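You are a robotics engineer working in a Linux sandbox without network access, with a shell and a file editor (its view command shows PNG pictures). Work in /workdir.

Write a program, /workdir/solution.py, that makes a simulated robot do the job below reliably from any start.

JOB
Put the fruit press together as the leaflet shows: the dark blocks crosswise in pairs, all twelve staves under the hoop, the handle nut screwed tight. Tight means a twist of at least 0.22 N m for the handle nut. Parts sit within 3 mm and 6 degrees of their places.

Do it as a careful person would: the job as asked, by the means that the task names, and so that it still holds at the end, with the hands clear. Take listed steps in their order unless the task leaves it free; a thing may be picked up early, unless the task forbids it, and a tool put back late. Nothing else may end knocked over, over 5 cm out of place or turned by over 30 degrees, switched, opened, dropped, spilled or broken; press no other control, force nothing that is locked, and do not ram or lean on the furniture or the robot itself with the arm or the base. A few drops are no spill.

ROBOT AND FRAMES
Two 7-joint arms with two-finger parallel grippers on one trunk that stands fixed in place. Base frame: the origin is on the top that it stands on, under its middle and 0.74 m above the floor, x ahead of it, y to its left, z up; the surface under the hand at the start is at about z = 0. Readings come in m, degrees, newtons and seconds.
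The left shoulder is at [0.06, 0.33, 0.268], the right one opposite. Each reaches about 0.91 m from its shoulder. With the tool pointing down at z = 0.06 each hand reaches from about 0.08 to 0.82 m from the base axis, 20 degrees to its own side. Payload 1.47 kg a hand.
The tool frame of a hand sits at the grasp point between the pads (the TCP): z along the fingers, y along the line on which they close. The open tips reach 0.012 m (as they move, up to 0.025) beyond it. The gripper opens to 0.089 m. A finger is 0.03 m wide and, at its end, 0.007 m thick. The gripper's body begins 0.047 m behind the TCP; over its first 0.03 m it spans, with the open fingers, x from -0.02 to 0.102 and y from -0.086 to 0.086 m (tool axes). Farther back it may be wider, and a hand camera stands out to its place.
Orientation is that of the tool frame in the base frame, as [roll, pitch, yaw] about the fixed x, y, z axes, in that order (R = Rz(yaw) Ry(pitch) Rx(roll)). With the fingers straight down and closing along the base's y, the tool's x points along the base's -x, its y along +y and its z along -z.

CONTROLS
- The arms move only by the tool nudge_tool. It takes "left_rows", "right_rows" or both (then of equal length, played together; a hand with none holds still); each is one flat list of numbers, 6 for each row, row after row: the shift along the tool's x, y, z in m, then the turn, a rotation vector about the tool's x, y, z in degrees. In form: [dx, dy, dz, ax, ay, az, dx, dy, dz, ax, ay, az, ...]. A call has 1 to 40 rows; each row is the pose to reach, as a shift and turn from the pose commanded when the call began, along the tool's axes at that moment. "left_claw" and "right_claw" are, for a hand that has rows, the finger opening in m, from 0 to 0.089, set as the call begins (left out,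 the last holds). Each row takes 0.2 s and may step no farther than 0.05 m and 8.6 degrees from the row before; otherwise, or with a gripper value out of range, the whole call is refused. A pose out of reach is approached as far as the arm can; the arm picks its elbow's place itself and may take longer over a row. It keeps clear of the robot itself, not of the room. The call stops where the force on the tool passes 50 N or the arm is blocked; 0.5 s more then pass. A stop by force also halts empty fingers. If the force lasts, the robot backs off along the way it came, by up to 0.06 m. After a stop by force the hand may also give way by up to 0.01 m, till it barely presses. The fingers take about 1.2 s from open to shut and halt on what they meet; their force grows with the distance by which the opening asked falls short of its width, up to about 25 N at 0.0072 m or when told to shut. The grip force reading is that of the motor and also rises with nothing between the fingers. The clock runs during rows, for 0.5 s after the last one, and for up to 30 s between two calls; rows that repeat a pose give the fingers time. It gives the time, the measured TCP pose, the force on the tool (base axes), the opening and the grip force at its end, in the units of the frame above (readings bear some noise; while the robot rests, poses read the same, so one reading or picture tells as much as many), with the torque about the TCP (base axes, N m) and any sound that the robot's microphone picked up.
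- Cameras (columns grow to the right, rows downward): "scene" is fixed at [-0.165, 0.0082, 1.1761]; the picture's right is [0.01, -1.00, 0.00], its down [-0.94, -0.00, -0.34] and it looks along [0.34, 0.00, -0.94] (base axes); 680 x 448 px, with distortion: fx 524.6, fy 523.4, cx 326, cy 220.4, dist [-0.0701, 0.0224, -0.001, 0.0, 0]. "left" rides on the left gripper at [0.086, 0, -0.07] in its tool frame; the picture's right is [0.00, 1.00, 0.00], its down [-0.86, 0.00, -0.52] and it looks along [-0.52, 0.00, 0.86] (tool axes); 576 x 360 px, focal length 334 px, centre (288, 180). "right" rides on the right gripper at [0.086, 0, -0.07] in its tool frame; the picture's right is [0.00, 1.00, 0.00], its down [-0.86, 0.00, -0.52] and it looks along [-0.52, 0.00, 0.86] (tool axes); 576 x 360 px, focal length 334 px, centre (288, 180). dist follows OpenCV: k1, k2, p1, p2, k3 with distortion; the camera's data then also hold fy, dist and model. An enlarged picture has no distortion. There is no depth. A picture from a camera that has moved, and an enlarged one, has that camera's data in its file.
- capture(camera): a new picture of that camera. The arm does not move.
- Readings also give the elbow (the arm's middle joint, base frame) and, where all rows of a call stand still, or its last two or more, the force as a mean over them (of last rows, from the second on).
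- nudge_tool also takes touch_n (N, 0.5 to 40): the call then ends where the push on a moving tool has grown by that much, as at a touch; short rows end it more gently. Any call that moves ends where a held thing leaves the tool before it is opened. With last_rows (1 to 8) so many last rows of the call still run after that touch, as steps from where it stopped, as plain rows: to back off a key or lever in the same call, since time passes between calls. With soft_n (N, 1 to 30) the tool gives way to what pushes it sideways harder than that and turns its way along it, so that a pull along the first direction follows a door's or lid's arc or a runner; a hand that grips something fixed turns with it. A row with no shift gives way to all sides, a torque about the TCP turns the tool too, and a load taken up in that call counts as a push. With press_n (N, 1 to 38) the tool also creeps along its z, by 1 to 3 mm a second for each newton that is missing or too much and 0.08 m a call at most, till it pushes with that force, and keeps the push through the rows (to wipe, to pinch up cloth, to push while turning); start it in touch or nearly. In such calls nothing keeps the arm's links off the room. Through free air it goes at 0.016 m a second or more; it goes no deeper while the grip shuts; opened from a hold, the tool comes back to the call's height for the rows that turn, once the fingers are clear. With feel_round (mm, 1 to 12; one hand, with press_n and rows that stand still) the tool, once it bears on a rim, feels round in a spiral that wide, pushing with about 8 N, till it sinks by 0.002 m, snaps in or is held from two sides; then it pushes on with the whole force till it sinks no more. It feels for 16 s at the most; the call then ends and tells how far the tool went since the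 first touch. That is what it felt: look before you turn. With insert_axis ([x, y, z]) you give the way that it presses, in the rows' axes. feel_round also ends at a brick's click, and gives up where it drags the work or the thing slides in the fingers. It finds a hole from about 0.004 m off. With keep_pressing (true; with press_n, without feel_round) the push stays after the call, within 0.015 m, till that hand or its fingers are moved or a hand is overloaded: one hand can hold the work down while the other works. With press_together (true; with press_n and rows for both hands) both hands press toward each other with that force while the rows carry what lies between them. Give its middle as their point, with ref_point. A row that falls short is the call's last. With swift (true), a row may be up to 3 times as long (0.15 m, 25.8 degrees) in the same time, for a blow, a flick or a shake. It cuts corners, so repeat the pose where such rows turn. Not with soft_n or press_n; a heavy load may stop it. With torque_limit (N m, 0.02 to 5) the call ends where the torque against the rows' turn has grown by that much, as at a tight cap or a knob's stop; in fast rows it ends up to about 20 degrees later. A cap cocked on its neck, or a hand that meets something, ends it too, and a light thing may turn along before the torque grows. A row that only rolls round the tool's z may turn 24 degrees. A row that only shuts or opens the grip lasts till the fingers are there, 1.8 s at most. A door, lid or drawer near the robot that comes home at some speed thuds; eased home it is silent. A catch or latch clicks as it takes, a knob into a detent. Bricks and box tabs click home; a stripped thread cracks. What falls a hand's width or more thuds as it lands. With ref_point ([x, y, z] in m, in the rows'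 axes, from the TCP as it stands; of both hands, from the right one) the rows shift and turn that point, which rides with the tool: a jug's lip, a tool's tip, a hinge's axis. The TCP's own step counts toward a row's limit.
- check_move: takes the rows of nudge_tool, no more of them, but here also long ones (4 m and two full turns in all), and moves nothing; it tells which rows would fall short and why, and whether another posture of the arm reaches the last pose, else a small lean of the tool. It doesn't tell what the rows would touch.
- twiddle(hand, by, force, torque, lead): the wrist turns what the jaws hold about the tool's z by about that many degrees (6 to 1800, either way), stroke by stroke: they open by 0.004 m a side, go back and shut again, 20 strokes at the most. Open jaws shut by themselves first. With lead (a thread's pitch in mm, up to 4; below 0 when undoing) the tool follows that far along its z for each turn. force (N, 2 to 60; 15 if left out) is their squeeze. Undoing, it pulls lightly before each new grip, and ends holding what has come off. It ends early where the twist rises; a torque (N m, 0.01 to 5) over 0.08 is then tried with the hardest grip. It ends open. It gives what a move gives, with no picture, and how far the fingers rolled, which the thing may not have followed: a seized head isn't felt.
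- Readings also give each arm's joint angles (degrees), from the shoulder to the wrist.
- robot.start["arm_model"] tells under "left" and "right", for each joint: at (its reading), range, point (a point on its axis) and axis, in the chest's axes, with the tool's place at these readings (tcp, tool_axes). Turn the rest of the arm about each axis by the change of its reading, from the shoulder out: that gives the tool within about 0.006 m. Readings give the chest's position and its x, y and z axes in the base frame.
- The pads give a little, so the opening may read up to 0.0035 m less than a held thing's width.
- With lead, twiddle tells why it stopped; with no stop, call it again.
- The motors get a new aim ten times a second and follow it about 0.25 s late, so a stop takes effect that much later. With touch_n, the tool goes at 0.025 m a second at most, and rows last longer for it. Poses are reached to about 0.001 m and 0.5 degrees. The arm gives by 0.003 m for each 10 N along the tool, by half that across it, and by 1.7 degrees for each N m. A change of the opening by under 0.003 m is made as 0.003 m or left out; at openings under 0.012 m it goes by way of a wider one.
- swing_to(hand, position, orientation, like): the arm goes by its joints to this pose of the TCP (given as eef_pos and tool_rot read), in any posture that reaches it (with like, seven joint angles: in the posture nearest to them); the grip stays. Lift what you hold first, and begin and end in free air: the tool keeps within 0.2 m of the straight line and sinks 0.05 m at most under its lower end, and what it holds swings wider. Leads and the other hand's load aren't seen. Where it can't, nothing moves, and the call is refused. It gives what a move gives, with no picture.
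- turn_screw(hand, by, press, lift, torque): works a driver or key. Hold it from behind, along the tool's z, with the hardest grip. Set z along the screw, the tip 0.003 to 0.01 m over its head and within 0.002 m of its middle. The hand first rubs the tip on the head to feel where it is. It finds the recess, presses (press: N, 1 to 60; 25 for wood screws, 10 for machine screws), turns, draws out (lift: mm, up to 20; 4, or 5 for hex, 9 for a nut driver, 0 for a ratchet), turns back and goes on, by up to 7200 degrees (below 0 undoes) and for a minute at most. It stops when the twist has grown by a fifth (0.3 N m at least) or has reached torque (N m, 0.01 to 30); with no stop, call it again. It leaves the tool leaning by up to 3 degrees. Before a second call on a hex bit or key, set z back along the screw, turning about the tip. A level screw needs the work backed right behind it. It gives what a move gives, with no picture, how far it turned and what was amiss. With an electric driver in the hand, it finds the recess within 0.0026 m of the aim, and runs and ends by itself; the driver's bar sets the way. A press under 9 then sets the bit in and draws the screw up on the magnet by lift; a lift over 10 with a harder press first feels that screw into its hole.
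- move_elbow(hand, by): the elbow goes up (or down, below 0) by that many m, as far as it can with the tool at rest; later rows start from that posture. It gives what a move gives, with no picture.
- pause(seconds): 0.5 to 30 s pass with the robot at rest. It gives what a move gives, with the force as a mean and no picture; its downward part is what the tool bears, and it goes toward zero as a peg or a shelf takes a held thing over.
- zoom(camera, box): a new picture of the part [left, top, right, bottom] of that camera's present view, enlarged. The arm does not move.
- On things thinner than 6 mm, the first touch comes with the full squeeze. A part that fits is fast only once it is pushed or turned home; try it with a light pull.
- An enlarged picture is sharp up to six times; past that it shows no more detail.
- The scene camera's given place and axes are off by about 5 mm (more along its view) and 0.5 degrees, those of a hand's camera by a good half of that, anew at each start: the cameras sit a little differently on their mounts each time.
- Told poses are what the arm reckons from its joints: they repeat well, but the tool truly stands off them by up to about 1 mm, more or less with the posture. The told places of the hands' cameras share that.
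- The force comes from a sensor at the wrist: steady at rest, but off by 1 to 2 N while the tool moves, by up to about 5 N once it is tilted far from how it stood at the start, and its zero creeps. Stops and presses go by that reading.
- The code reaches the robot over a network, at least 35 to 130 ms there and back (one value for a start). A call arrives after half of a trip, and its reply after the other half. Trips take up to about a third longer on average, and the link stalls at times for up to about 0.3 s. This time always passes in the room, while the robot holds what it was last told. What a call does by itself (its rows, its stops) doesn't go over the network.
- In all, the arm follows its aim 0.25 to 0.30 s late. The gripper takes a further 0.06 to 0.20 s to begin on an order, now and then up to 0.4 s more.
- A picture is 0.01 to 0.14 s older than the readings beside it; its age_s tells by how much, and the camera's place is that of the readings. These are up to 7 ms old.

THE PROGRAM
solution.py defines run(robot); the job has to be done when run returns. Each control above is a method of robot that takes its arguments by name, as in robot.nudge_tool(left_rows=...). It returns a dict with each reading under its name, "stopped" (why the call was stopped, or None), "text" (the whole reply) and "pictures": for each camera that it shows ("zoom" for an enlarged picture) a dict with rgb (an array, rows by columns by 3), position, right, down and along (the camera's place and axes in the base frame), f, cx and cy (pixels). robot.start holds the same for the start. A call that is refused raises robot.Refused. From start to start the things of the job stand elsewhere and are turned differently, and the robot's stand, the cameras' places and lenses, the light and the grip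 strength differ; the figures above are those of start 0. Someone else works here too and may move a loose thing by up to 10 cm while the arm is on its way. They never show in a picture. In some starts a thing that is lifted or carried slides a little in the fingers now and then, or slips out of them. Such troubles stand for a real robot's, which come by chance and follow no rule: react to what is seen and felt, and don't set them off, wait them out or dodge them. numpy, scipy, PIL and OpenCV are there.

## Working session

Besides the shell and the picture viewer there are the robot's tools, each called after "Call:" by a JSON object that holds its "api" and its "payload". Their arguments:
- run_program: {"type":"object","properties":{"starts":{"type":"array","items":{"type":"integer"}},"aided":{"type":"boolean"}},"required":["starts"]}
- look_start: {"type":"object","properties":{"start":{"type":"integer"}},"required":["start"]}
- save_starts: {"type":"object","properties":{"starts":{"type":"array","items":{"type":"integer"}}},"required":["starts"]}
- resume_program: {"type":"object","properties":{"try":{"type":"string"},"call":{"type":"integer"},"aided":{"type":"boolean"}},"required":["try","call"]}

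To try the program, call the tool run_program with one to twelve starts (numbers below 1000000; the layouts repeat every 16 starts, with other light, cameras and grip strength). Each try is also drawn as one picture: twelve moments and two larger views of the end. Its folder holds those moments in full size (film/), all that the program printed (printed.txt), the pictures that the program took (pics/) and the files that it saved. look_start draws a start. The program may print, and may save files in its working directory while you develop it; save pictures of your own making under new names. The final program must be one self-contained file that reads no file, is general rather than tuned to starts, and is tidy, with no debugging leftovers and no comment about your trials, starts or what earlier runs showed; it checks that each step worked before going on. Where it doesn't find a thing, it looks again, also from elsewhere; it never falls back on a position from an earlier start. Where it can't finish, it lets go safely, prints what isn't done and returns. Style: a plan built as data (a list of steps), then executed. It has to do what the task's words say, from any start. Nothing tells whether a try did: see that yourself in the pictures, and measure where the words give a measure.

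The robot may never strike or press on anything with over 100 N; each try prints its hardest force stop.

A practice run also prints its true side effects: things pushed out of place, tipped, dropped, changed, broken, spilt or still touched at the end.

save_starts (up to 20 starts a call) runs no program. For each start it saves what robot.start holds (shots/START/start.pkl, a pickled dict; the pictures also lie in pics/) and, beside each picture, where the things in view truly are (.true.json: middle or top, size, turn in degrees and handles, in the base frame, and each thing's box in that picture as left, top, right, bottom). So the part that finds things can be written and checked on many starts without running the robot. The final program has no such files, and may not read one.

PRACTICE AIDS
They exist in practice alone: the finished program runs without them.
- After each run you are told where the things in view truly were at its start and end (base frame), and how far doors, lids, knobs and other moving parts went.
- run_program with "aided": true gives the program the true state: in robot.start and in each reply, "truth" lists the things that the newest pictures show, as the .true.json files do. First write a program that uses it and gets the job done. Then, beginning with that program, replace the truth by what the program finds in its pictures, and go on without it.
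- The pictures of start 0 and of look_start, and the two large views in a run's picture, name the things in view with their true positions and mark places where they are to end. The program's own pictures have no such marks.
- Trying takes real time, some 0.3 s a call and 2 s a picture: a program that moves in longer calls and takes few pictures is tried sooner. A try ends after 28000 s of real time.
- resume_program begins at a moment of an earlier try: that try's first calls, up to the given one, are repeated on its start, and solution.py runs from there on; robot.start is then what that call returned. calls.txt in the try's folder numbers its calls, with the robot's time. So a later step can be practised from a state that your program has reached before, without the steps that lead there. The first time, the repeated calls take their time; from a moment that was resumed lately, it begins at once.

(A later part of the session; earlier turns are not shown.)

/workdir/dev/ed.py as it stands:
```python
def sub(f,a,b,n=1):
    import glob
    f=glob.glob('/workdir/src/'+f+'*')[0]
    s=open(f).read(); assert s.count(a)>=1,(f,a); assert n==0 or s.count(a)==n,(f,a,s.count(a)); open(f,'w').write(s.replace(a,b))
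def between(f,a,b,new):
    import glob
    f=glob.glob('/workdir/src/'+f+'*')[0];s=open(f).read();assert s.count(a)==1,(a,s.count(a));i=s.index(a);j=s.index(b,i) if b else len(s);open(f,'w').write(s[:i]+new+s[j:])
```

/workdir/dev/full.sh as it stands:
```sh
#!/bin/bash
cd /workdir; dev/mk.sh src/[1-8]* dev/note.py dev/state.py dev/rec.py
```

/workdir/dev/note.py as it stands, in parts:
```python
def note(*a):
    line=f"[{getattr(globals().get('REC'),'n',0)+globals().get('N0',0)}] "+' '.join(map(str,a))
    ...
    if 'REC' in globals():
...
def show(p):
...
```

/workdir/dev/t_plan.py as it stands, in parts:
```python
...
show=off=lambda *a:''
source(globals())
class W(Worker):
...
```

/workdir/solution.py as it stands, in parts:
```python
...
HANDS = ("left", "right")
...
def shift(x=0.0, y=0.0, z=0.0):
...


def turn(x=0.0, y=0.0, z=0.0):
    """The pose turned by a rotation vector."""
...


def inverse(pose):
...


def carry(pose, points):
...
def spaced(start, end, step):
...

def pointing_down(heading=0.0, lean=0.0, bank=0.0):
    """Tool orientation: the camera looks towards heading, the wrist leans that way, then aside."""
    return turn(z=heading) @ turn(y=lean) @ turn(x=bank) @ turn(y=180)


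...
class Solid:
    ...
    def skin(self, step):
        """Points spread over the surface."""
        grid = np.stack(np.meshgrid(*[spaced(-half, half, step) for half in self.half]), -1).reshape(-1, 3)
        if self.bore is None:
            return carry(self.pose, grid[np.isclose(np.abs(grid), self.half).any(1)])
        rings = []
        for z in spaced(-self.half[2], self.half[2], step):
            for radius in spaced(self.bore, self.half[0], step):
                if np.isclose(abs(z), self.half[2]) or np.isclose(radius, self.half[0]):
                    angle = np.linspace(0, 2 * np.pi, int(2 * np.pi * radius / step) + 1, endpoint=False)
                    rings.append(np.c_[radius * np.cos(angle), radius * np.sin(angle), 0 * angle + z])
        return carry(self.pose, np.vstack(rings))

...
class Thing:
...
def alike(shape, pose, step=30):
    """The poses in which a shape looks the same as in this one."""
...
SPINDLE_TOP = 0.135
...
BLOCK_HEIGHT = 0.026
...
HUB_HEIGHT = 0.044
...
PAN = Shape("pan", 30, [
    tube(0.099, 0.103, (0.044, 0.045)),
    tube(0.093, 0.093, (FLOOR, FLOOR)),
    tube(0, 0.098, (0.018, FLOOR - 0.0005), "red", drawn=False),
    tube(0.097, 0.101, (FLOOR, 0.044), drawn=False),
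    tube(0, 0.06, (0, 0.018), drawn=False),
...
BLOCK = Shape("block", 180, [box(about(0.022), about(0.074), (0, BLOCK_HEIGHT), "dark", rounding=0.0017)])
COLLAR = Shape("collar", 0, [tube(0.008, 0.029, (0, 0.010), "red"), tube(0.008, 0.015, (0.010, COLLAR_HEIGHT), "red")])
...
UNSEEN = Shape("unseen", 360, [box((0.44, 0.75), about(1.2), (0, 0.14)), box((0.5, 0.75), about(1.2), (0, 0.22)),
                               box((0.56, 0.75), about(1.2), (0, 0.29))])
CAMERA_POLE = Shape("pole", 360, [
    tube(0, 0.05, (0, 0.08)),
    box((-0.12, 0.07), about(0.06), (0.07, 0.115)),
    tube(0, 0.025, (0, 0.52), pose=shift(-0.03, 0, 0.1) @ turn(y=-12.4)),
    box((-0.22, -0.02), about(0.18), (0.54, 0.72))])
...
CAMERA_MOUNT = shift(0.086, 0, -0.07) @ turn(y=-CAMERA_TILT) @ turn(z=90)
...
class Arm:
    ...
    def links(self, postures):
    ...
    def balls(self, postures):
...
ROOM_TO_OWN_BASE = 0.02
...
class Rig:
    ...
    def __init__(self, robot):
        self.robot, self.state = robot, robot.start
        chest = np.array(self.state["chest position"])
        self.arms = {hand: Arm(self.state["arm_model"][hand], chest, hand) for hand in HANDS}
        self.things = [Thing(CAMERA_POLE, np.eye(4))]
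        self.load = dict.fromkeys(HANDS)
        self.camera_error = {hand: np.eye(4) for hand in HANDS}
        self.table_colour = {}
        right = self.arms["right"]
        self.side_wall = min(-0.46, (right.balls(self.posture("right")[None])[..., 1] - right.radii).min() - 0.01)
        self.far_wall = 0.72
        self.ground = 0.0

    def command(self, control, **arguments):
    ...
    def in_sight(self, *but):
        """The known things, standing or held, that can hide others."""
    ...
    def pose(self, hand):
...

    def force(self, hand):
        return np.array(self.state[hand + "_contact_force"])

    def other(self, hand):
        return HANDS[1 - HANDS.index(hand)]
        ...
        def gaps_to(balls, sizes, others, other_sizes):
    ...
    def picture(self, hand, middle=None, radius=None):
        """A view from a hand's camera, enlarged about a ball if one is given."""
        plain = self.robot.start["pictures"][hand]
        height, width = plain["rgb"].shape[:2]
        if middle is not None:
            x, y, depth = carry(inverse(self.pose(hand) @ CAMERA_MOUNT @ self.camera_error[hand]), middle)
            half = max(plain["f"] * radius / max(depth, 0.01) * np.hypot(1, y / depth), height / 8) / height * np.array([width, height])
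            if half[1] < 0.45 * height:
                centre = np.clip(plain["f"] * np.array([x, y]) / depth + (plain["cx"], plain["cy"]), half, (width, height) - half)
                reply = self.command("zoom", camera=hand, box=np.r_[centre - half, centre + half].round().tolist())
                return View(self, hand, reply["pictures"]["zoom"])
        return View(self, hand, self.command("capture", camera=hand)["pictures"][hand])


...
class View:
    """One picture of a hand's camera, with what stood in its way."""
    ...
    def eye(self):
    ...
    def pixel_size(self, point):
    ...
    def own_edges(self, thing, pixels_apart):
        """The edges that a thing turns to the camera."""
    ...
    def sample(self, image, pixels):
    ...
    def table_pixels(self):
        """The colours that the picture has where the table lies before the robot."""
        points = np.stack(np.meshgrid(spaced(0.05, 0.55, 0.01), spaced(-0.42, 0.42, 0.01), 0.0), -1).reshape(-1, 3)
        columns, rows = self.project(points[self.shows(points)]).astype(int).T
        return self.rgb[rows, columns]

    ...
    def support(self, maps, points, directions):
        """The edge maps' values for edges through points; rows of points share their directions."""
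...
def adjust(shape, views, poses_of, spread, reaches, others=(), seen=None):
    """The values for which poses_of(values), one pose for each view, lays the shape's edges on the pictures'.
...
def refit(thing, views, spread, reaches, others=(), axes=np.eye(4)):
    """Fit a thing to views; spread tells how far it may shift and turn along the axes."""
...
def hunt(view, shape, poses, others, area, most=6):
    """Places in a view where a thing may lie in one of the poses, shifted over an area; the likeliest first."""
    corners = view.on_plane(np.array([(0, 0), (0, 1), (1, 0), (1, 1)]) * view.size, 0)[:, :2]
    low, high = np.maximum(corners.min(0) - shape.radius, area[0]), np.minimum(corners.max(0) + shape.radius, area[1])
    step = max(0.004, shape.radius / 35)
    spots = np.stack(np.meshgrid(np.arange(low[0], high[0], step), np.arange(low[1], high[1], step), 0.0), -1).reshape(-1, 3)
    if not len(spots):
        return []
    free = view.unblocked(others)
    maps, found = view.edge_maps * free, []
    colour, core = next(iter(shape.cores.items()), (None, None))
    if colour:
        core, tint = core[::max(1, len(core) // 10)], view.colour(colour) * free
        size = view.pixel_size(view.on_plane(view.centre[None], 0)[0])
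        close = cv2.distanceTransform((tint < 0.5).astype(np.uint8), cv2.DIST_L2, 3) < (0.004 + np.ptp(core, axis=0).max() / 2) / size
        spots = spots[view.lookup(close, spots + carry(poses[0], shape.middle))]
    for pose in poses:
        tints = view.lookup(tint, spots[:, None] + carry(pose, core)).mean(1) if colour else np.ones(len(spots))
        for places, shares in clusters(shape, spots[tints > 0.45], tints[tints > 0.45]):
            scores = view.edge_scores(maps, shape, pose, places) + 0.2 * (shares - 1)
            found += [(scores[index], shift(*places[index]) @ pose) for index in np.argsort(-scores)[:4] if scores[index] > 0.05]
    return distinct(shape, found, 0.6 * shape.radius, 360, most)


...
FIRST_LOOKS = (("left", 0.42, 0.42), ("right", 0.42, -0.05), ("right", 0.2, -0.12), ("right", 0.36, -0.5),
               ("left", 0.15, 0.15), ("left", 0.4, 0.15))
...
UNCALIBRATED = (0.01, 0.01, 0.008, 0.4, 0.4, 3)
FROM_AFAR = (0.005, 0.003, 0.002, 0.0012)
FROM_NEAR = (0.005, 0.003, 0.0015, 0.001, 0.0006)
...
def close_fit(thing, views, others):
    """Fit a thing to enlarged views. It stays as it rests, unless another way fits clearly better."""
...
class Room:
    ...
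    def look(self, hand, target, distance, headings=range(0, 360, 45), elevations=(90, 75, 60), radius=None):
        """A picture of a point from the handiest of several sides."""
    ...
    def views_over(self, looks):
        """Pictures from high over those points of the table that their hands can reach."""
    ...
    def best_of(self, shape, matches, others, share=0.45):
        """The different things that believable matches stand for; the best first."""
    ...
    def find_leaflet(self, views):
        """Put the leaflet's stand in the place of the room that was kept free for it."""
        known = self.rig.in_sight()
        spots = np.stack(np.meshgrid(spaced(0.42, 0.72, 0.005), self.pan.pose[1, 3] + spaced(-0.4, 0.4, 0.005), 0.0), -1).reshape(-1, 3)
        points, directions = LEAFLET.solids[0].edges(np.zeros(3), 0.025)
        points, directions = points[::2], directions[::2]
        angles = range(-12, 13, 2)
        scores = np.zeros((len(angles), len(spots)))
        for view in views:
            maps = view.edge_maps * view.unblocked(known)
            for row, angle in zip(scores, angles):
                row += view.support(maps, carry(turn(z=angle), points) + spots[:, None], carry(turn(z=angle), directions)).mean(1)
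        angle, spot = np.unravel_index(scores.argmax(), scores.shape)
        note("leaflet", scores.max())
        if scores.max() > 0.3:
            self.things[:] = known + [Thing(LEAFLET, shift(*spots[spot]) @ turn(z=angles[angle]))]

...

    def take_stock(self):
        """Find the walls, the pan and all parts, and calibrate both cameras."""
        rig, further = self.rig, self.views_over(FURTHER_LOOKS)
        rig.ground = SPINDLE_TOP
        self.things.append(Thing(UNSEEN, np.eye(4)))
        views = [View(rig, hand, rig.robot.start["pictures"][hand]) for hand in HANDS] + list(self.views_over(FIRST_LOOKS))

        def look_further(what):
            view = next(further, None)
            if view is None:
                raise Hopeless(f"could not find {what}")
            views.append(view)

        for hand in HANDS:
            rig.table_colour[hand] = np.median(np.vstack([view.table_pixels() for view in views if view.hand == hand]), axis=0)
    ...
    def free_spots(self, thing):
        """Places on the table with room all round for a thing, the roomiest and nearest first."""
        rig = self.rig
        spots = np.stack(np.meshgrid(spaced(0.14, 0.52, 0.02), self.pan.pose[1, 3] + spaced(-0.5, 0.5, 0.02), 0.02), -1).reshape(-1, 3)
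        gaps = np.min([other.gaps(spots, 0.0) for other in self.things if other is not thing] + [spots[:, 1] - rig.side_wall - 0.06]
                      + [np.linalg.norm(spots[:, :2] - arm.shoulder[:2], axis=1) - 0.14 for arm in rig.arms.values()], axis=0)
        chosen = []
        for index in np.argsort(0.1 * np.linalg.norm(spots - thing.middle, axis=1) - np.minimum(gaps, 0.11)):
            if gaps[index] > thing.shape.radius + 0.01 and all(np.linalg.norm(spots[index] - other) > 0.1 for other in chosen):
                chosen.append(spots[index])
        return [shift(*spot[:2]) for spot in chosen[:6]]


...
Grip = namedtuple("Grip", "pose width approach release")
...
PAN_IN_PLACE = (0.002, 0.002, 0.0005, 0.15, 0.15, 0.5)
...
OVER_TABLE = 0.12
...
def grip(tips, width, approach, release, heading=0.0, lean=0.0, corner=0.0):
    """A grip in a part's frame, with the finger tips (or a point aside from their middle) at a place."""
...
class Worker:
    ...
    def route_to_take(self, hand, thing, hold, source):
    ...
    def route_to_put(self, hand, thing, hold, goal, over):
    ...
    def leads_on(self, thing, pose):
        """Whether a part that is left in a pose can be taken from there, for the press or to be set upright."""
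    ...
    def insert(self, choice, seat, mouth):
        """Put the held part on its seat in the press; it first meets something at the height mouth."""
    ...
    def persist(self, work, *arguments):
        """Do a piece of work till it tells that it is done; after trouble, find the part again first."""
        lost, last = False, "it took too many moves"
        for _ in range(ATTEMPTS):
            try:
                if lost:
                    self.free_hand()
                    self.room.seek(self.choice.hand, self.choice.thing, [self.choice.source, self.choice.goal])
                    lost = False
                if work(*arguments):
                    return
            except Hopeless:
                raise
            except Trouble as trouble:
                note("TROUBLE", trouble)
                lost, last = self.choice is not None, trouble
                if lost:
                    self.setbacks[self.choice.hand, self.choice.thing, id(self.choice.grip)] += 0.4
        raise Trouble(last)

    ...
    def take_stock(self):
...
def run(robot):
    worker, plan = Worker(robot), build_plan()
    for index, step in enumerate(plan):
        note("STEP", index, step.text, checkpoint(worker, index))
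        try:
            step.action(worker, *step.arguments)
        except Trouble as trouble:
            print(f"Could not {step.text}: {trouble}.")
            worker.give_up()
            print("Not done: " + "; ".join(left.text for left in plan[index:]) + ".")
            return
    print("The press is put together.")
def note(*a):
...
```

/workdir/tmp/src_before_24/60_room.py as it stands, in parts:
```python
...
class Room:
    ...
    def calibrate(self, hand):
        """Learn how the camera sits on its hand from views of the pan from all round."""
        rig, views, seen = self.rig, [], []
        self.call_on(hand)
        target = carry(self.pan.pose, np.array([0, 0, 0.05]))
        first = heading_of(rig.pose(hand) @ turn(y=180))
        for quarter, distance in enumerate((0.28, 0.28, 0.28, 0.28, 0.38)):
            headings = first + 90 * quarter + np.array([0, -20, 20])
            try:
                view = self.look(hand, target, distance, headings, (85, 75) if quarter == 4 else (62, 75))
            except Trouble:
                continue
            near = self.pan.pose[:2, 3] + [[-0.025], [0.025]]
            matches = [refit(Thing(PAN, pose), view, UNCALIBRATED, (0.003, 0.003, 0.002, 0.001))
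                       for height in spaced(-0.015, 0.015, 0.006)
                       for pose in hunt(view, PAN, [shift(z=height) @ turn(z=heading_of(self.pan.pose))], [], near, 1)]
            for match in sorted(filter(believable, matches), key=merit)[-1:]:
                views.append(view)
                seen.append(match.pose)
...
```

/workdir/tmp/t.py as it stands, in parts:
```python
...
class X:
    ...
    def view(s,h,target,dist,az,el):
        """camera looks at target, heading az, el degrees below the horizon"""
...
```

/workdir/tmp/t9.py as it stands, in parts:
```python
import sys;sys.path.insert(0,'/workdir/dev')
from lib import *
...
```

```bash
cd /workdir; cat > tmp/e.py <<'E'
import sys;sys.path.insert(0,'/workdir/dev')
from ed import *
sub('60','''        rig.ground = SPINDLE_TOP
        self.things.append(Thing(UNSEEN, np.eye(4)))
        views = [View(rig, hand, rig.robot.start["pictures"][hand]) for hand in HANDS] + list(self.views_over(FIRST_LOOKS))
''','''        rig.ground, self.pan = SPINDLE_TOP, None
        self.things[:] = Thing(CAMERA_POLE, np.eye(4)), Thing(UNSEEN, np.eye(4))
        views = [rig.picture(hand) for hand in HANDS] + list(self.views_over(FIRST_LOOKS))
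''')
sub('40','self.things = [Thing(CAMERA_POLE, np.eye(4))]','self.things = []')
sub('70','''    def take_stock(self):
        self.room.take_stock()
''','''    def take_stock(self):
        try:
            self.room.take_stock()
        except Trouble as trouble:
            print(f"Looking the table over once more: {trouble}.")
            self.room.take_stock()
''')
sub('80','except Trouble as trouble:','except Exception as trouble:')
sub('70','''            except Trouble as trouble:
                print(f"While letting go''','''            except Exception as trouble:
                print(f"While letting go''')
sub('80','''            print(f"Could not {step.text}: {trouble}.")
''','''            note("TROUBLE", __import__("traceback").format_exc()[-900:])
            print(f"Could not {step.text}: {trouble}.")
''')
E
python3 tmp/e.py
cat > dev/final.sh <<'E'
#!/bin/bash
cd /workdir; cat src/[1-8]* | grep -v '^ *note(' > solution.py; python3 -m py_compile solution.py
grep -nE '\b(note|show|off|checkpoint|truth)\b *\(|truth|open\(' solution.py; wc -l solution.py
E
chmod +x dev/final.sh; dev/final.sh
cat > dev/unused.py <<'E'
import ast,re,collections
s=open('/workdir/solution.py').read();t=ast.parse(s)
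used=collections.Counter()
for n in ast.walk(t):
    if isinstance(n,ast.Name) and isinstance(n.ctx,ast.Load): used[n.id]+=1
    if isinstance(n,ast.Attribute) and isinstance(n.ctx,ast.Load): used[n.attr]+=1
for n in ast.walk(t):
    names=[]
    if isinstance(n,(ast.FunctionDef,ast.ClassDef)): names=[n.name]
    if isinstance(n,ast.Name) and isinstance(n.ctx,ast.Store): names=[n.id]
    if isinstance(n,ast.Attribute) and isinstance(n.ctx,ast.Store): names=[n.attr]
    if isinstance(n,(ast.Import,ast.ImportFrom)): names=[a.asname or a.name for a in n.names]
    for x in names:
        if not used[x] and x not in('_','run','__init__'): print('unused',x,n.lineno)
for f in ast.walk(t):
    if isinstance(f,ast.FunctionDef):
        loads={n.id for n in ast.walk(f) if isinstance(n,ast.Name) and isinstance(n.ctx,ast.Load)}
        for x in {n.id for n in ast.walk(f) if isinstance(n,ast.Name) and isinstance(n.ctx,ast.Store)}|{a.arg for a in f.args.args}:
            if x not in loads and x not in('_','self'): print('local',f.name,x)
print('long lines',[(i,len(l)) for i,l in enumerate(s.splitlines(),1) if len(l)>135])
E
python3 dev/unused.py; sed -n '270,274p;346,352p' solution.py
```

```text
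1935 solution.py
unused force 547
local find_leaflet row
long lines [(710, 136), (1231, 136), (1274, 138), (1471, 141), (1696, 140), (1766, 140)]


# ---------------------------------------------------------------- the parts of the press

FLOOR = 0.030
    HOOP: [np.eye(4), shift(z=0.018), *[laid(HOOP, turn(y=tilt)) for tilt in (9, 20)]],
    NUT: [laid(NUT, ALONG_X), np.eye(4), laid(NUT, turn(y=180))]}


# ---------------------------------------------------------------- arms and grippers

WIDE_OPEN = 0.089
```

```bash
cd /workdir; awk 'length>128 {print FILENAME":"FNR": "$0}' src/* | grep -v "note("
```

```text
src/40_rig.py:116:         gaps = np.minimum(gaps, gaps_to(np.hstack([links[:, wrist], end]), np.r_[arm.radii[wrist], balls[:, 3] + ROOM_TO_OWN_BASE],
src/40_rig.py:236:             half = max(plain["f"] * radius / max(depth, 0.01) * np.hypot(1, y / depth), height / 8) / height * np.array([width, height])
src/40_rig.py:238:                 centre = np.clip(plain["f"] * np.array([x, y]) / depth + (plain["cx"], plain["cy"]), half, (width, height) - half)
src/50_view.py:18:         self.told[:3, :3] = Rotation.from_matrix(np.transpose([picture[axis] for axis in ("right", "down", "along")])).as_matrix()
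src/50_view.py:103:         grid = pixels[:, None, None] + steps[:, None, None] * normals[:, None, None] + np.arange(-2, 3)[:, None] * along[:, None, None]
src/50_view.py:179:         points, directions = self.own_edges(Thing(shape, shift(*middle) @ pose), max(5, 0.1 * shape.radius / self.pixel_size(middle)))
src/50_view.py:180:         return self.support(maps, points - middle + places[:, None], directions).mean(1) if len(points) else np.zeros(len(places))
src/50_view.py:287:         close = cv2.distanceTransform((tint < 0.5).astype(np.uint8), cv2.DIST_L2, 3) < (0.004 + np.ptp(core, axis=0).max() / 2) / size
src/50_view.py:293:             found += [(scores[index], shift(*places[index]) @ pose) for index in np.argsort(-scores)[:4] if scores[index] > 0.05]
src/60_room.py:7: FURTHER_LOOKS = [("left" if y > 0 else "right", x, y) for y in (0.55, -0.4, 0.25, -0.15, -0.7, 0.02, 0.8) for x in (0.25, 0.55, 0.05)]
src/60_room.py:104:                 yield self.look(hand, target, distance + farther, first + 90 * quarter + np.array([0, -20, 20]), elevations, radius)
src/60_room.py:161:         spots = np.stack(np.meshgrid(spaced(0.42, 0.72, 0.005), self.pan.pose[1, 3] + spaced(-0.4, 0.4, 0.005), 0.0), -1).reshape(-1, 3)
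src/60_room.py:169:                 row += view.support(maps, carry(turn(z=angle), points) + spots[:, None], carry(turn(z=angle), directions)).mean(1)
src/60_room.py:206:             values = adjust(PAN, views, poses_of, (0.004, 0.004, 0.008) + (0.6,) * 3 + (0.02, 0.02, 3), (0.002, 0.0015, 0.001), seen=seen)
src/60_room.py:310:             found = self.best_of(shape, [close_fit(thing, views, others) for thing in [glimpse, *rivals] if views], others, share=0.2)
src/60_room.py:343:         spots = np.stack(np.meshgrid(spaced(0.14, 0.52, 0.02), self.pan.pose[1, 3] + spaced(-0.5, 0.5, 0.02), 0.02), -1).reshape(-1, 3)
src/60_room.py:344:         gaps = np.min([other.gaps(spots, 0.0) for other in self.things if other is not thing] + [spots[:, 1] - rig.side_wall - 0.06]
src/70_work.py:48:     COLLAR: [(np.eye(4), [grip((0, 0, 0.001), 0.058, 0.076, 0.074, lean=lean, corner=0.016 * np.sign(lean)) for lean in (45, -45)])],
src/70_work.py:56:             *[Grip(shift(z=HUB_HEIGHT / 2) @ turn(y=-90) @ grip((0, 0, -0.011), HUB_HEIGHT, 0, 0, heading, lean, 0.016 * np.sign(lean)).pose,
src/70_work.py:61:     BLOCK: [((0, y, BLOCK_HEIGHT / 2), axis, width) for y in (0, -0.025, 0.025) for axis, width in ((0, 0.022), (2, BLOCK_HEIGHT))]
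src/70_work.py:94:         return weights @ contrasts / (weights.sum() + 1) - 0.03 * np.sqrt(abs(angle) / 2) - 0.05 * np.sqrt(np.hypot(x, z) / 0.004)
src/70_work.py:200:         match = refit(Thing(shape, room.pan.pose), [view], PAN_IN_PLACE, (0.003, 0.002, 0.001, 0.001), self.rig.in_sight(room.pan))
src/70_work.py:285:         return any(self.route_to_take(hand, thing, hold, source) for hold in grips for source in alike(thing.shape, pose) for hand in HANDS)
src/70_work.py:357:             handy = (goal for goal in goals if self.route_to_put(hand, thing, choice.grip, goal, OVER_TABLE) and self.leads_on(thing, goal))
```

```bash
cd /workdir; cat > tmp/e.py <<'E'
import sys;sys.path.insert(0,'/workdir/dev')
from ed import *
sub('10','''def pointing_down(''','''def lattice(xs, ys, zs):
    return np.stack(np.meshgrid(xs, ys, zs), -1).reshape(-1, 3)


def pointing_down(''')
sub('10','grid = np.stack(np.meshgrid(*[spaced(-half, half, step) for half in self.half]), -1).reshape(-1, 3)','grid = lattice(*[spaced(-half, half, step) for half in self.half])')
sub('50','points = np.stack(np.meshgrid(spaced(0.05, 0.55, 0.01), spaced(-0.42, 0.42, 0.01), 0.0), -1).reshape(-1, 3)','points = lattice(spaced(0.05, 0.55, 0.01), spaced(-0.42, 0.42, 0.01), 0.0)')
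sub('50','spots = np.stack(np.meshgrid(np.arange(low[0], high[0], step), np.arange(low[1], high[1], step), 0.0), -1).reshape(-1, 3)','spots = lattice(np.arange(low[0], high[0], step), np.arange(low[1], high[1], step), 0.0)')
sub('60','spots = np.stack(np.meshgrid(spaced(0.42, 0.72, 0.005), self.pan.pose[1, 3] + spaced(-0.4, 0.4, 0.005), 0.0), -1).reshape(-1, 3)','spots = lattice(spaced(0.42, 0.72, 0.005), self.pan.pose[1, 3] + spaced(-0.4, 0.4, 0.005), 0.0)')
sub('60','spots = np.stack(np.meshgrid(spaced(0.14, 0.52, 0.02), self.pan.pose[1, 3] + spaced(-0.5, 0.5, 0.02), 0.02), -1).reshape(-1, 3)','spots = lattice(spaced(0.14, 0.52, 0.02), self.pan.pose[1, 3] + spaced(-0.5, 0.5, 0.02), 0.02)')
sub('40','''    def force(self, hand):
        return np.array(self.state[hand + "_contact_force"])

''','')
sub('40','''        gaps = np.minimum(gaps, gaps_to(np.hstack([links[:, wrist], end]), np.r_[arm.radii[wrist], balls[:, 3] + ROOM_TO_OWN_BASE],
                                        links[:, trunk], arm.radii[trunk]))
''','''        padded = np.r_[arm.radii[wrist], balls[:, 3] + ROOM_TO_OWN_BASE]
        gaps = np.minimum(gaps, gaps_to(np.hstack([links[:, wrist], end]), padded, links[:, trunk], arm.radii[trunk]))
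''')
between('40','''        height, width = plain["rgb"].shape[:2]''','''                reply = self.command("zoom"''','''        size = np.array(plain["rgb"].shape[1::-1])
        if middle is not None:
            x, y, depth = carry(inverse(self.pose(hand) @ CAMERA_MOUNT @ self.camera_error[hand]), middle)
            half = size * max(plain["f"] * radius / max(depth, 0.01) * np.hypot(1, y / depth) / size[1], 1 / 8)
            if half[1] < 0.45 * size[1]:
                centre = np.clip(plain["f"] * np.array([x, y]) / depth + (plain["cx"], plain["cy"]), half, size - half)
''')
sub('50','''        self.told[:3, :3] = Rotation.from_matrix(np.transpose([picture[axis] for axis in ("right", "down", "along")])).as_matrix()
''','''        axes = np.transpose([picture["right"], picture["down"], picture["along"]])
        self.told[:3, :3] = Rotation.from_matrix(axes).as_matrix()
''')
sub('50','''        grid = pixels[:, None, None] + steps[:, None, None] * normals[:, None, None] + np.arange(-2, 3)[:, None] * along[:, None, None]
        profile = self.sample(self.level, grid).mean(2)
''','''        line = pixels[:, None, None] + steps[:, None, None] * normals[:, None, None]
        profile = self.sample(self.level, line + np.arange(-2, 3)[:, None] * along[:, None, None]).mean(2)
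''')
sub('50','''        points, directions = self.own_edges(Thing(shape, shift(*middle) @ pose), max(5, 0.1 * shape.radius / self.pixel_size(middle)))
        return self.support(maps, points - middle + places[:, None], directions).mean(1) if len(points) else np.zeros(len(places))
''','''        pixels_apart = max(5, 0.1 * shape.radius / self.pixel_size(middle))
        points, directions = self.own_edges(Thing(shape, shift(*middle) @ pose), pixels_apart)
        if not len(points):
            return np.zeros(len(places))
        return self.support(maps, points - middle + places[:, None], directions).mean(1)
''')
sub('50','''        close = cv2.distanceTransform((tint < 0.5).astype(np.uint8), cv2.DIST_L2, 3) < (0.004 + np.ptp(core, axis=0).max() / 2) / size
''','''        to_colour = size * cv2.distanceTransform((tint < 0.5).astype(np.uint8), cv2.DIST_L2, 3)
        close = to_colour < 0.004 + np.ptp(core, axis=0).max() / 2
''')
sub('50','''            found += [(scores[index], shift(*places[index]) @ pose) for index in np.argsort(-scores)[:4] if scores[index] > 0.05]
''','''            best = [index for index in np.argsort(-scores)[:4] if scores[index] > 0.05]
            found += [(scores[index], shift(*places[index]) @ pose) for index in best]
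''')
sub('60','''FURTHER_LOOKS = [("left" if y > 0 else "right", x, y) for y in''','''FURTHER_LOOKS = [("left" if y > 0 else "right", x, y)
                 for y in''')
sub('60','''            try:
                yield self.look(hand, target, distance + farther, first + 90 * quarter + np.array([0, -20, 20]), elevations, radius)
''','''            headings = first + 90 * quarter + np.array([0, -20, 20])
            try:
                yield self.look(hand, target, distance + farther, headings, elevations, radius)
''')
sub('60','''            for row, angle in zip(scores, angles):
                row += view.support(maps, carry(turn(z=angle), points) + spots[:, None], carry(turn(z=angle), directions)).mean(1)
''','''            scores += [view.support(maps, carry(way, points) + spots[:, None], carry(way, directions)).mean(1) for way in ways]
''')
sub('60','''        angles = range(-12, 13, 2)
        scores = np.zeros((len(angles), len(spots)))
''','''        ways = [turn(z=angle) for angle in range(-12, 13, 2)]
        scores = np.zeros((len(ways), len(spots)))
''')
sub('60','angle, spot = np.unravel_index(scores.argmax(), scores.shape)','way, spot = np.unravel_index(scores.argmax(), scores.shape)')
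sub('60','shift(*spots[spot]) @ turn(z=angles[angle]))]','shift(*spots[spot]) @ ways[way])]')
sub('60','''            values = adjust(PAN, views, poses_of, (0.004, 0.004, 0.008) + (0.6,) * 3 + (0.02, 0.02, 3), (0.002, 0.0015, 0.001), seen=seen)
''','''            values = adjust(PAN, views, poses_of, ON_MOUNT + (0.02, 0.02, 3), (0.002, 0.0015, 0.001), seen=seen)
''')
sub('60','''FROM_AFAR = ''','''ON_MOUNT = (0.004, 0.004, 0.008, 0.6, 0.6, 0.6)
FROM_AFAR = ''')
sub('60','''            found = self.best_of(shape, [close_fit(thing, views, others) for thing in [glimpse, *rivals] if views], others, share=0.2)
''','''            matches = [close_fit(thing, views, others) for thing in [glimpse, *rivals] if views]
            found = self.best_of(shape, matches, others, share=0.2)
''')
between('60','''        gaps = np.min([other.gaps(spots, 0.0) for other in self.things if other is not thing] + [spots''','''        chosen = []''','''        to_things = [other.gaps(spots, 0.0) for other in self.things if other is not thing]
        to_bases = [np.linalg.norm(spots[:, :2] - arm.shoulder[:2], axis=1) - 0.14 for arm in rig.arms.values()]
        gaps = np.min([*to_things, *to_bases, spots[:, 1] - rig.side_wall - 0.06], axis=0)
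''')
sub('70','''    COLLAR: [(np.eye(4), [grip((0, 0, 0.001), 0.058''','''    COLLAR: [(np.eye(4), [
        grip((0, 0, 0.001), 0.058''')
sub('70','''            *[Grip(shift(z=HUB_HEIGHT / 2) @ turn(y=-90) @ grip((0, 0, -0.011), HUB_HEIGHT, 0, 0, heading, lean, 0.016 * np.sign(lean)).pose,
                   HUB_HEIGHT, 0.062, 0.06) for heading in (90, -90) for lean in (0, 30, -30)]])]}
''','''            *[hold._replace(pose=shift(z=HUB_HEIGHT / 2) @ turn(y=-90) @ hold.pose) for hold in (
                grip((0, 0, -0.011), HUB_HEIGHT, 0.062, 0.06, heading, lean, 0.016 * np.sign(lean))
                for heading in (90, -90) for lean in (0, 30, -30))]])]}
''')
sub('70','''    BLOCK: [((0, y, BLOCK_HEIGHT / 2), axis, width) for y in (0, -0.025, 0.025) for axis, width in ((0, 0.022), (2, BLOCK_HEIGHT))]
    + [((0, 0, BLOCK_HEIGHT / 2), 1, 0.074)],''','''    BLOCK: [((0, y, BLOCK_HEIGHT / 2), axis, width) for y in (0, -0.025, 0.025)
            for axis, width in ((0, 0.022), (2, BLOCK_HEIGHT))] + [((0, 0, BLOCK_HEIGHT / 2), 1, 0.074)],''')
sub('70','''        return weights @ contrasts / (weights.sum() + 1) - 0.03 * np.sqrt(abs(angle) / 2) - 0.05 * np.sqrt(np.hypot(x, z) / 0.004)
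''','''        doubt = 0.03 * np.sqrt(abs(angle) / 2) + 0.05 * np.sqrt(np.hypot(x, z) / 0.004)
        return weights @ contrasts / (weights.sum() + 1) - doubt
''')
sub('70','''        match = refit(Thing(shape, room.pan.pose), [view], PAN_IN_PLACE, (0.003, 0.002, 0.001, 0.001), self.rig.in_sight(room.pan))
''','''        others = self.rig.in_sight(room.pan)
        match = refit(Thing(shape, room.pan.pose), [view], PAN_IN_PLACE, (0.003, 0.002, 0.001, 0.001), others)
''')
sub('70','''        return any(self.route_to_take(hand, thing, hold, source) for hold in grips for source in alike(thing.shape, pose) for hand in HANDS)
''','''        return any(self.route_to_take(hand, thing, hold, source)
                   for hold, source, hand in product(grips, alike(thing.shape, pose), HANDS))
''')
sub('70','''            handy = (goal for goal in goals if self.route_to_put(hand, thing, choice.grip, goal, OVER_TABLE) and self.leads_on(thing, goal))
''','''            handy = (goal for goal in goals
                     if self.route_to_put(hand, thing, choice.grip, goal, OVER_TABLE) and self.leads_on(thing, goal))
''')
E
python3 tmp/e.py; echo 'Rig.force=lambda s,h:np.array(s.state[h+"_contact_force"])' >> dev/note.py
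sed -i 's/^source(globals())$/source(globals());Rig.force=lambda *a:0/' dev/t_plan.py
dev/final.sh; python3 dev/unused.py; awk 'length>128' solution.py
cat > tmp/t10.py <<'E'
import sys;sys.path.insert(0,'/workdir/dev')
from lib import *
def load(d):
    ns={}
    for f in sorted(glob.glob(d+'/*.py')): exec(open(f).read(),ns)
    return ns
a,b=load('tmp/src_before_30'),load('src')
for n in 'NUT','COLLAR','BLOCK':
    for (r1,g1),(r2,g2) in zip(a['SHIFTS'][a[n]],b['SHIFTS'][b[n]]):
        print(n,len(g1),len(g2),all(np.allclose(x.pose,y.pose) and x[1:]==y[1:] for x,y in zip(g1,g2)),end='; ')
    print(a['PINCHES'][a[n]]==b['PINCHES'][b[n]],np.allclose(a[n].skin,b[n].skin))
print(a['FURTHER_LOOKS']==b['FURTHER_LOOKS'])
E
python3 tmp/t10.py; dev/full.sh
```

```text
1952 solution.py
long lines []
NUT 3 3 True; NUT 10 10 True; True True
COLLAR 2 2 True; True True
BLOCK 17 17 True; True True
True
```

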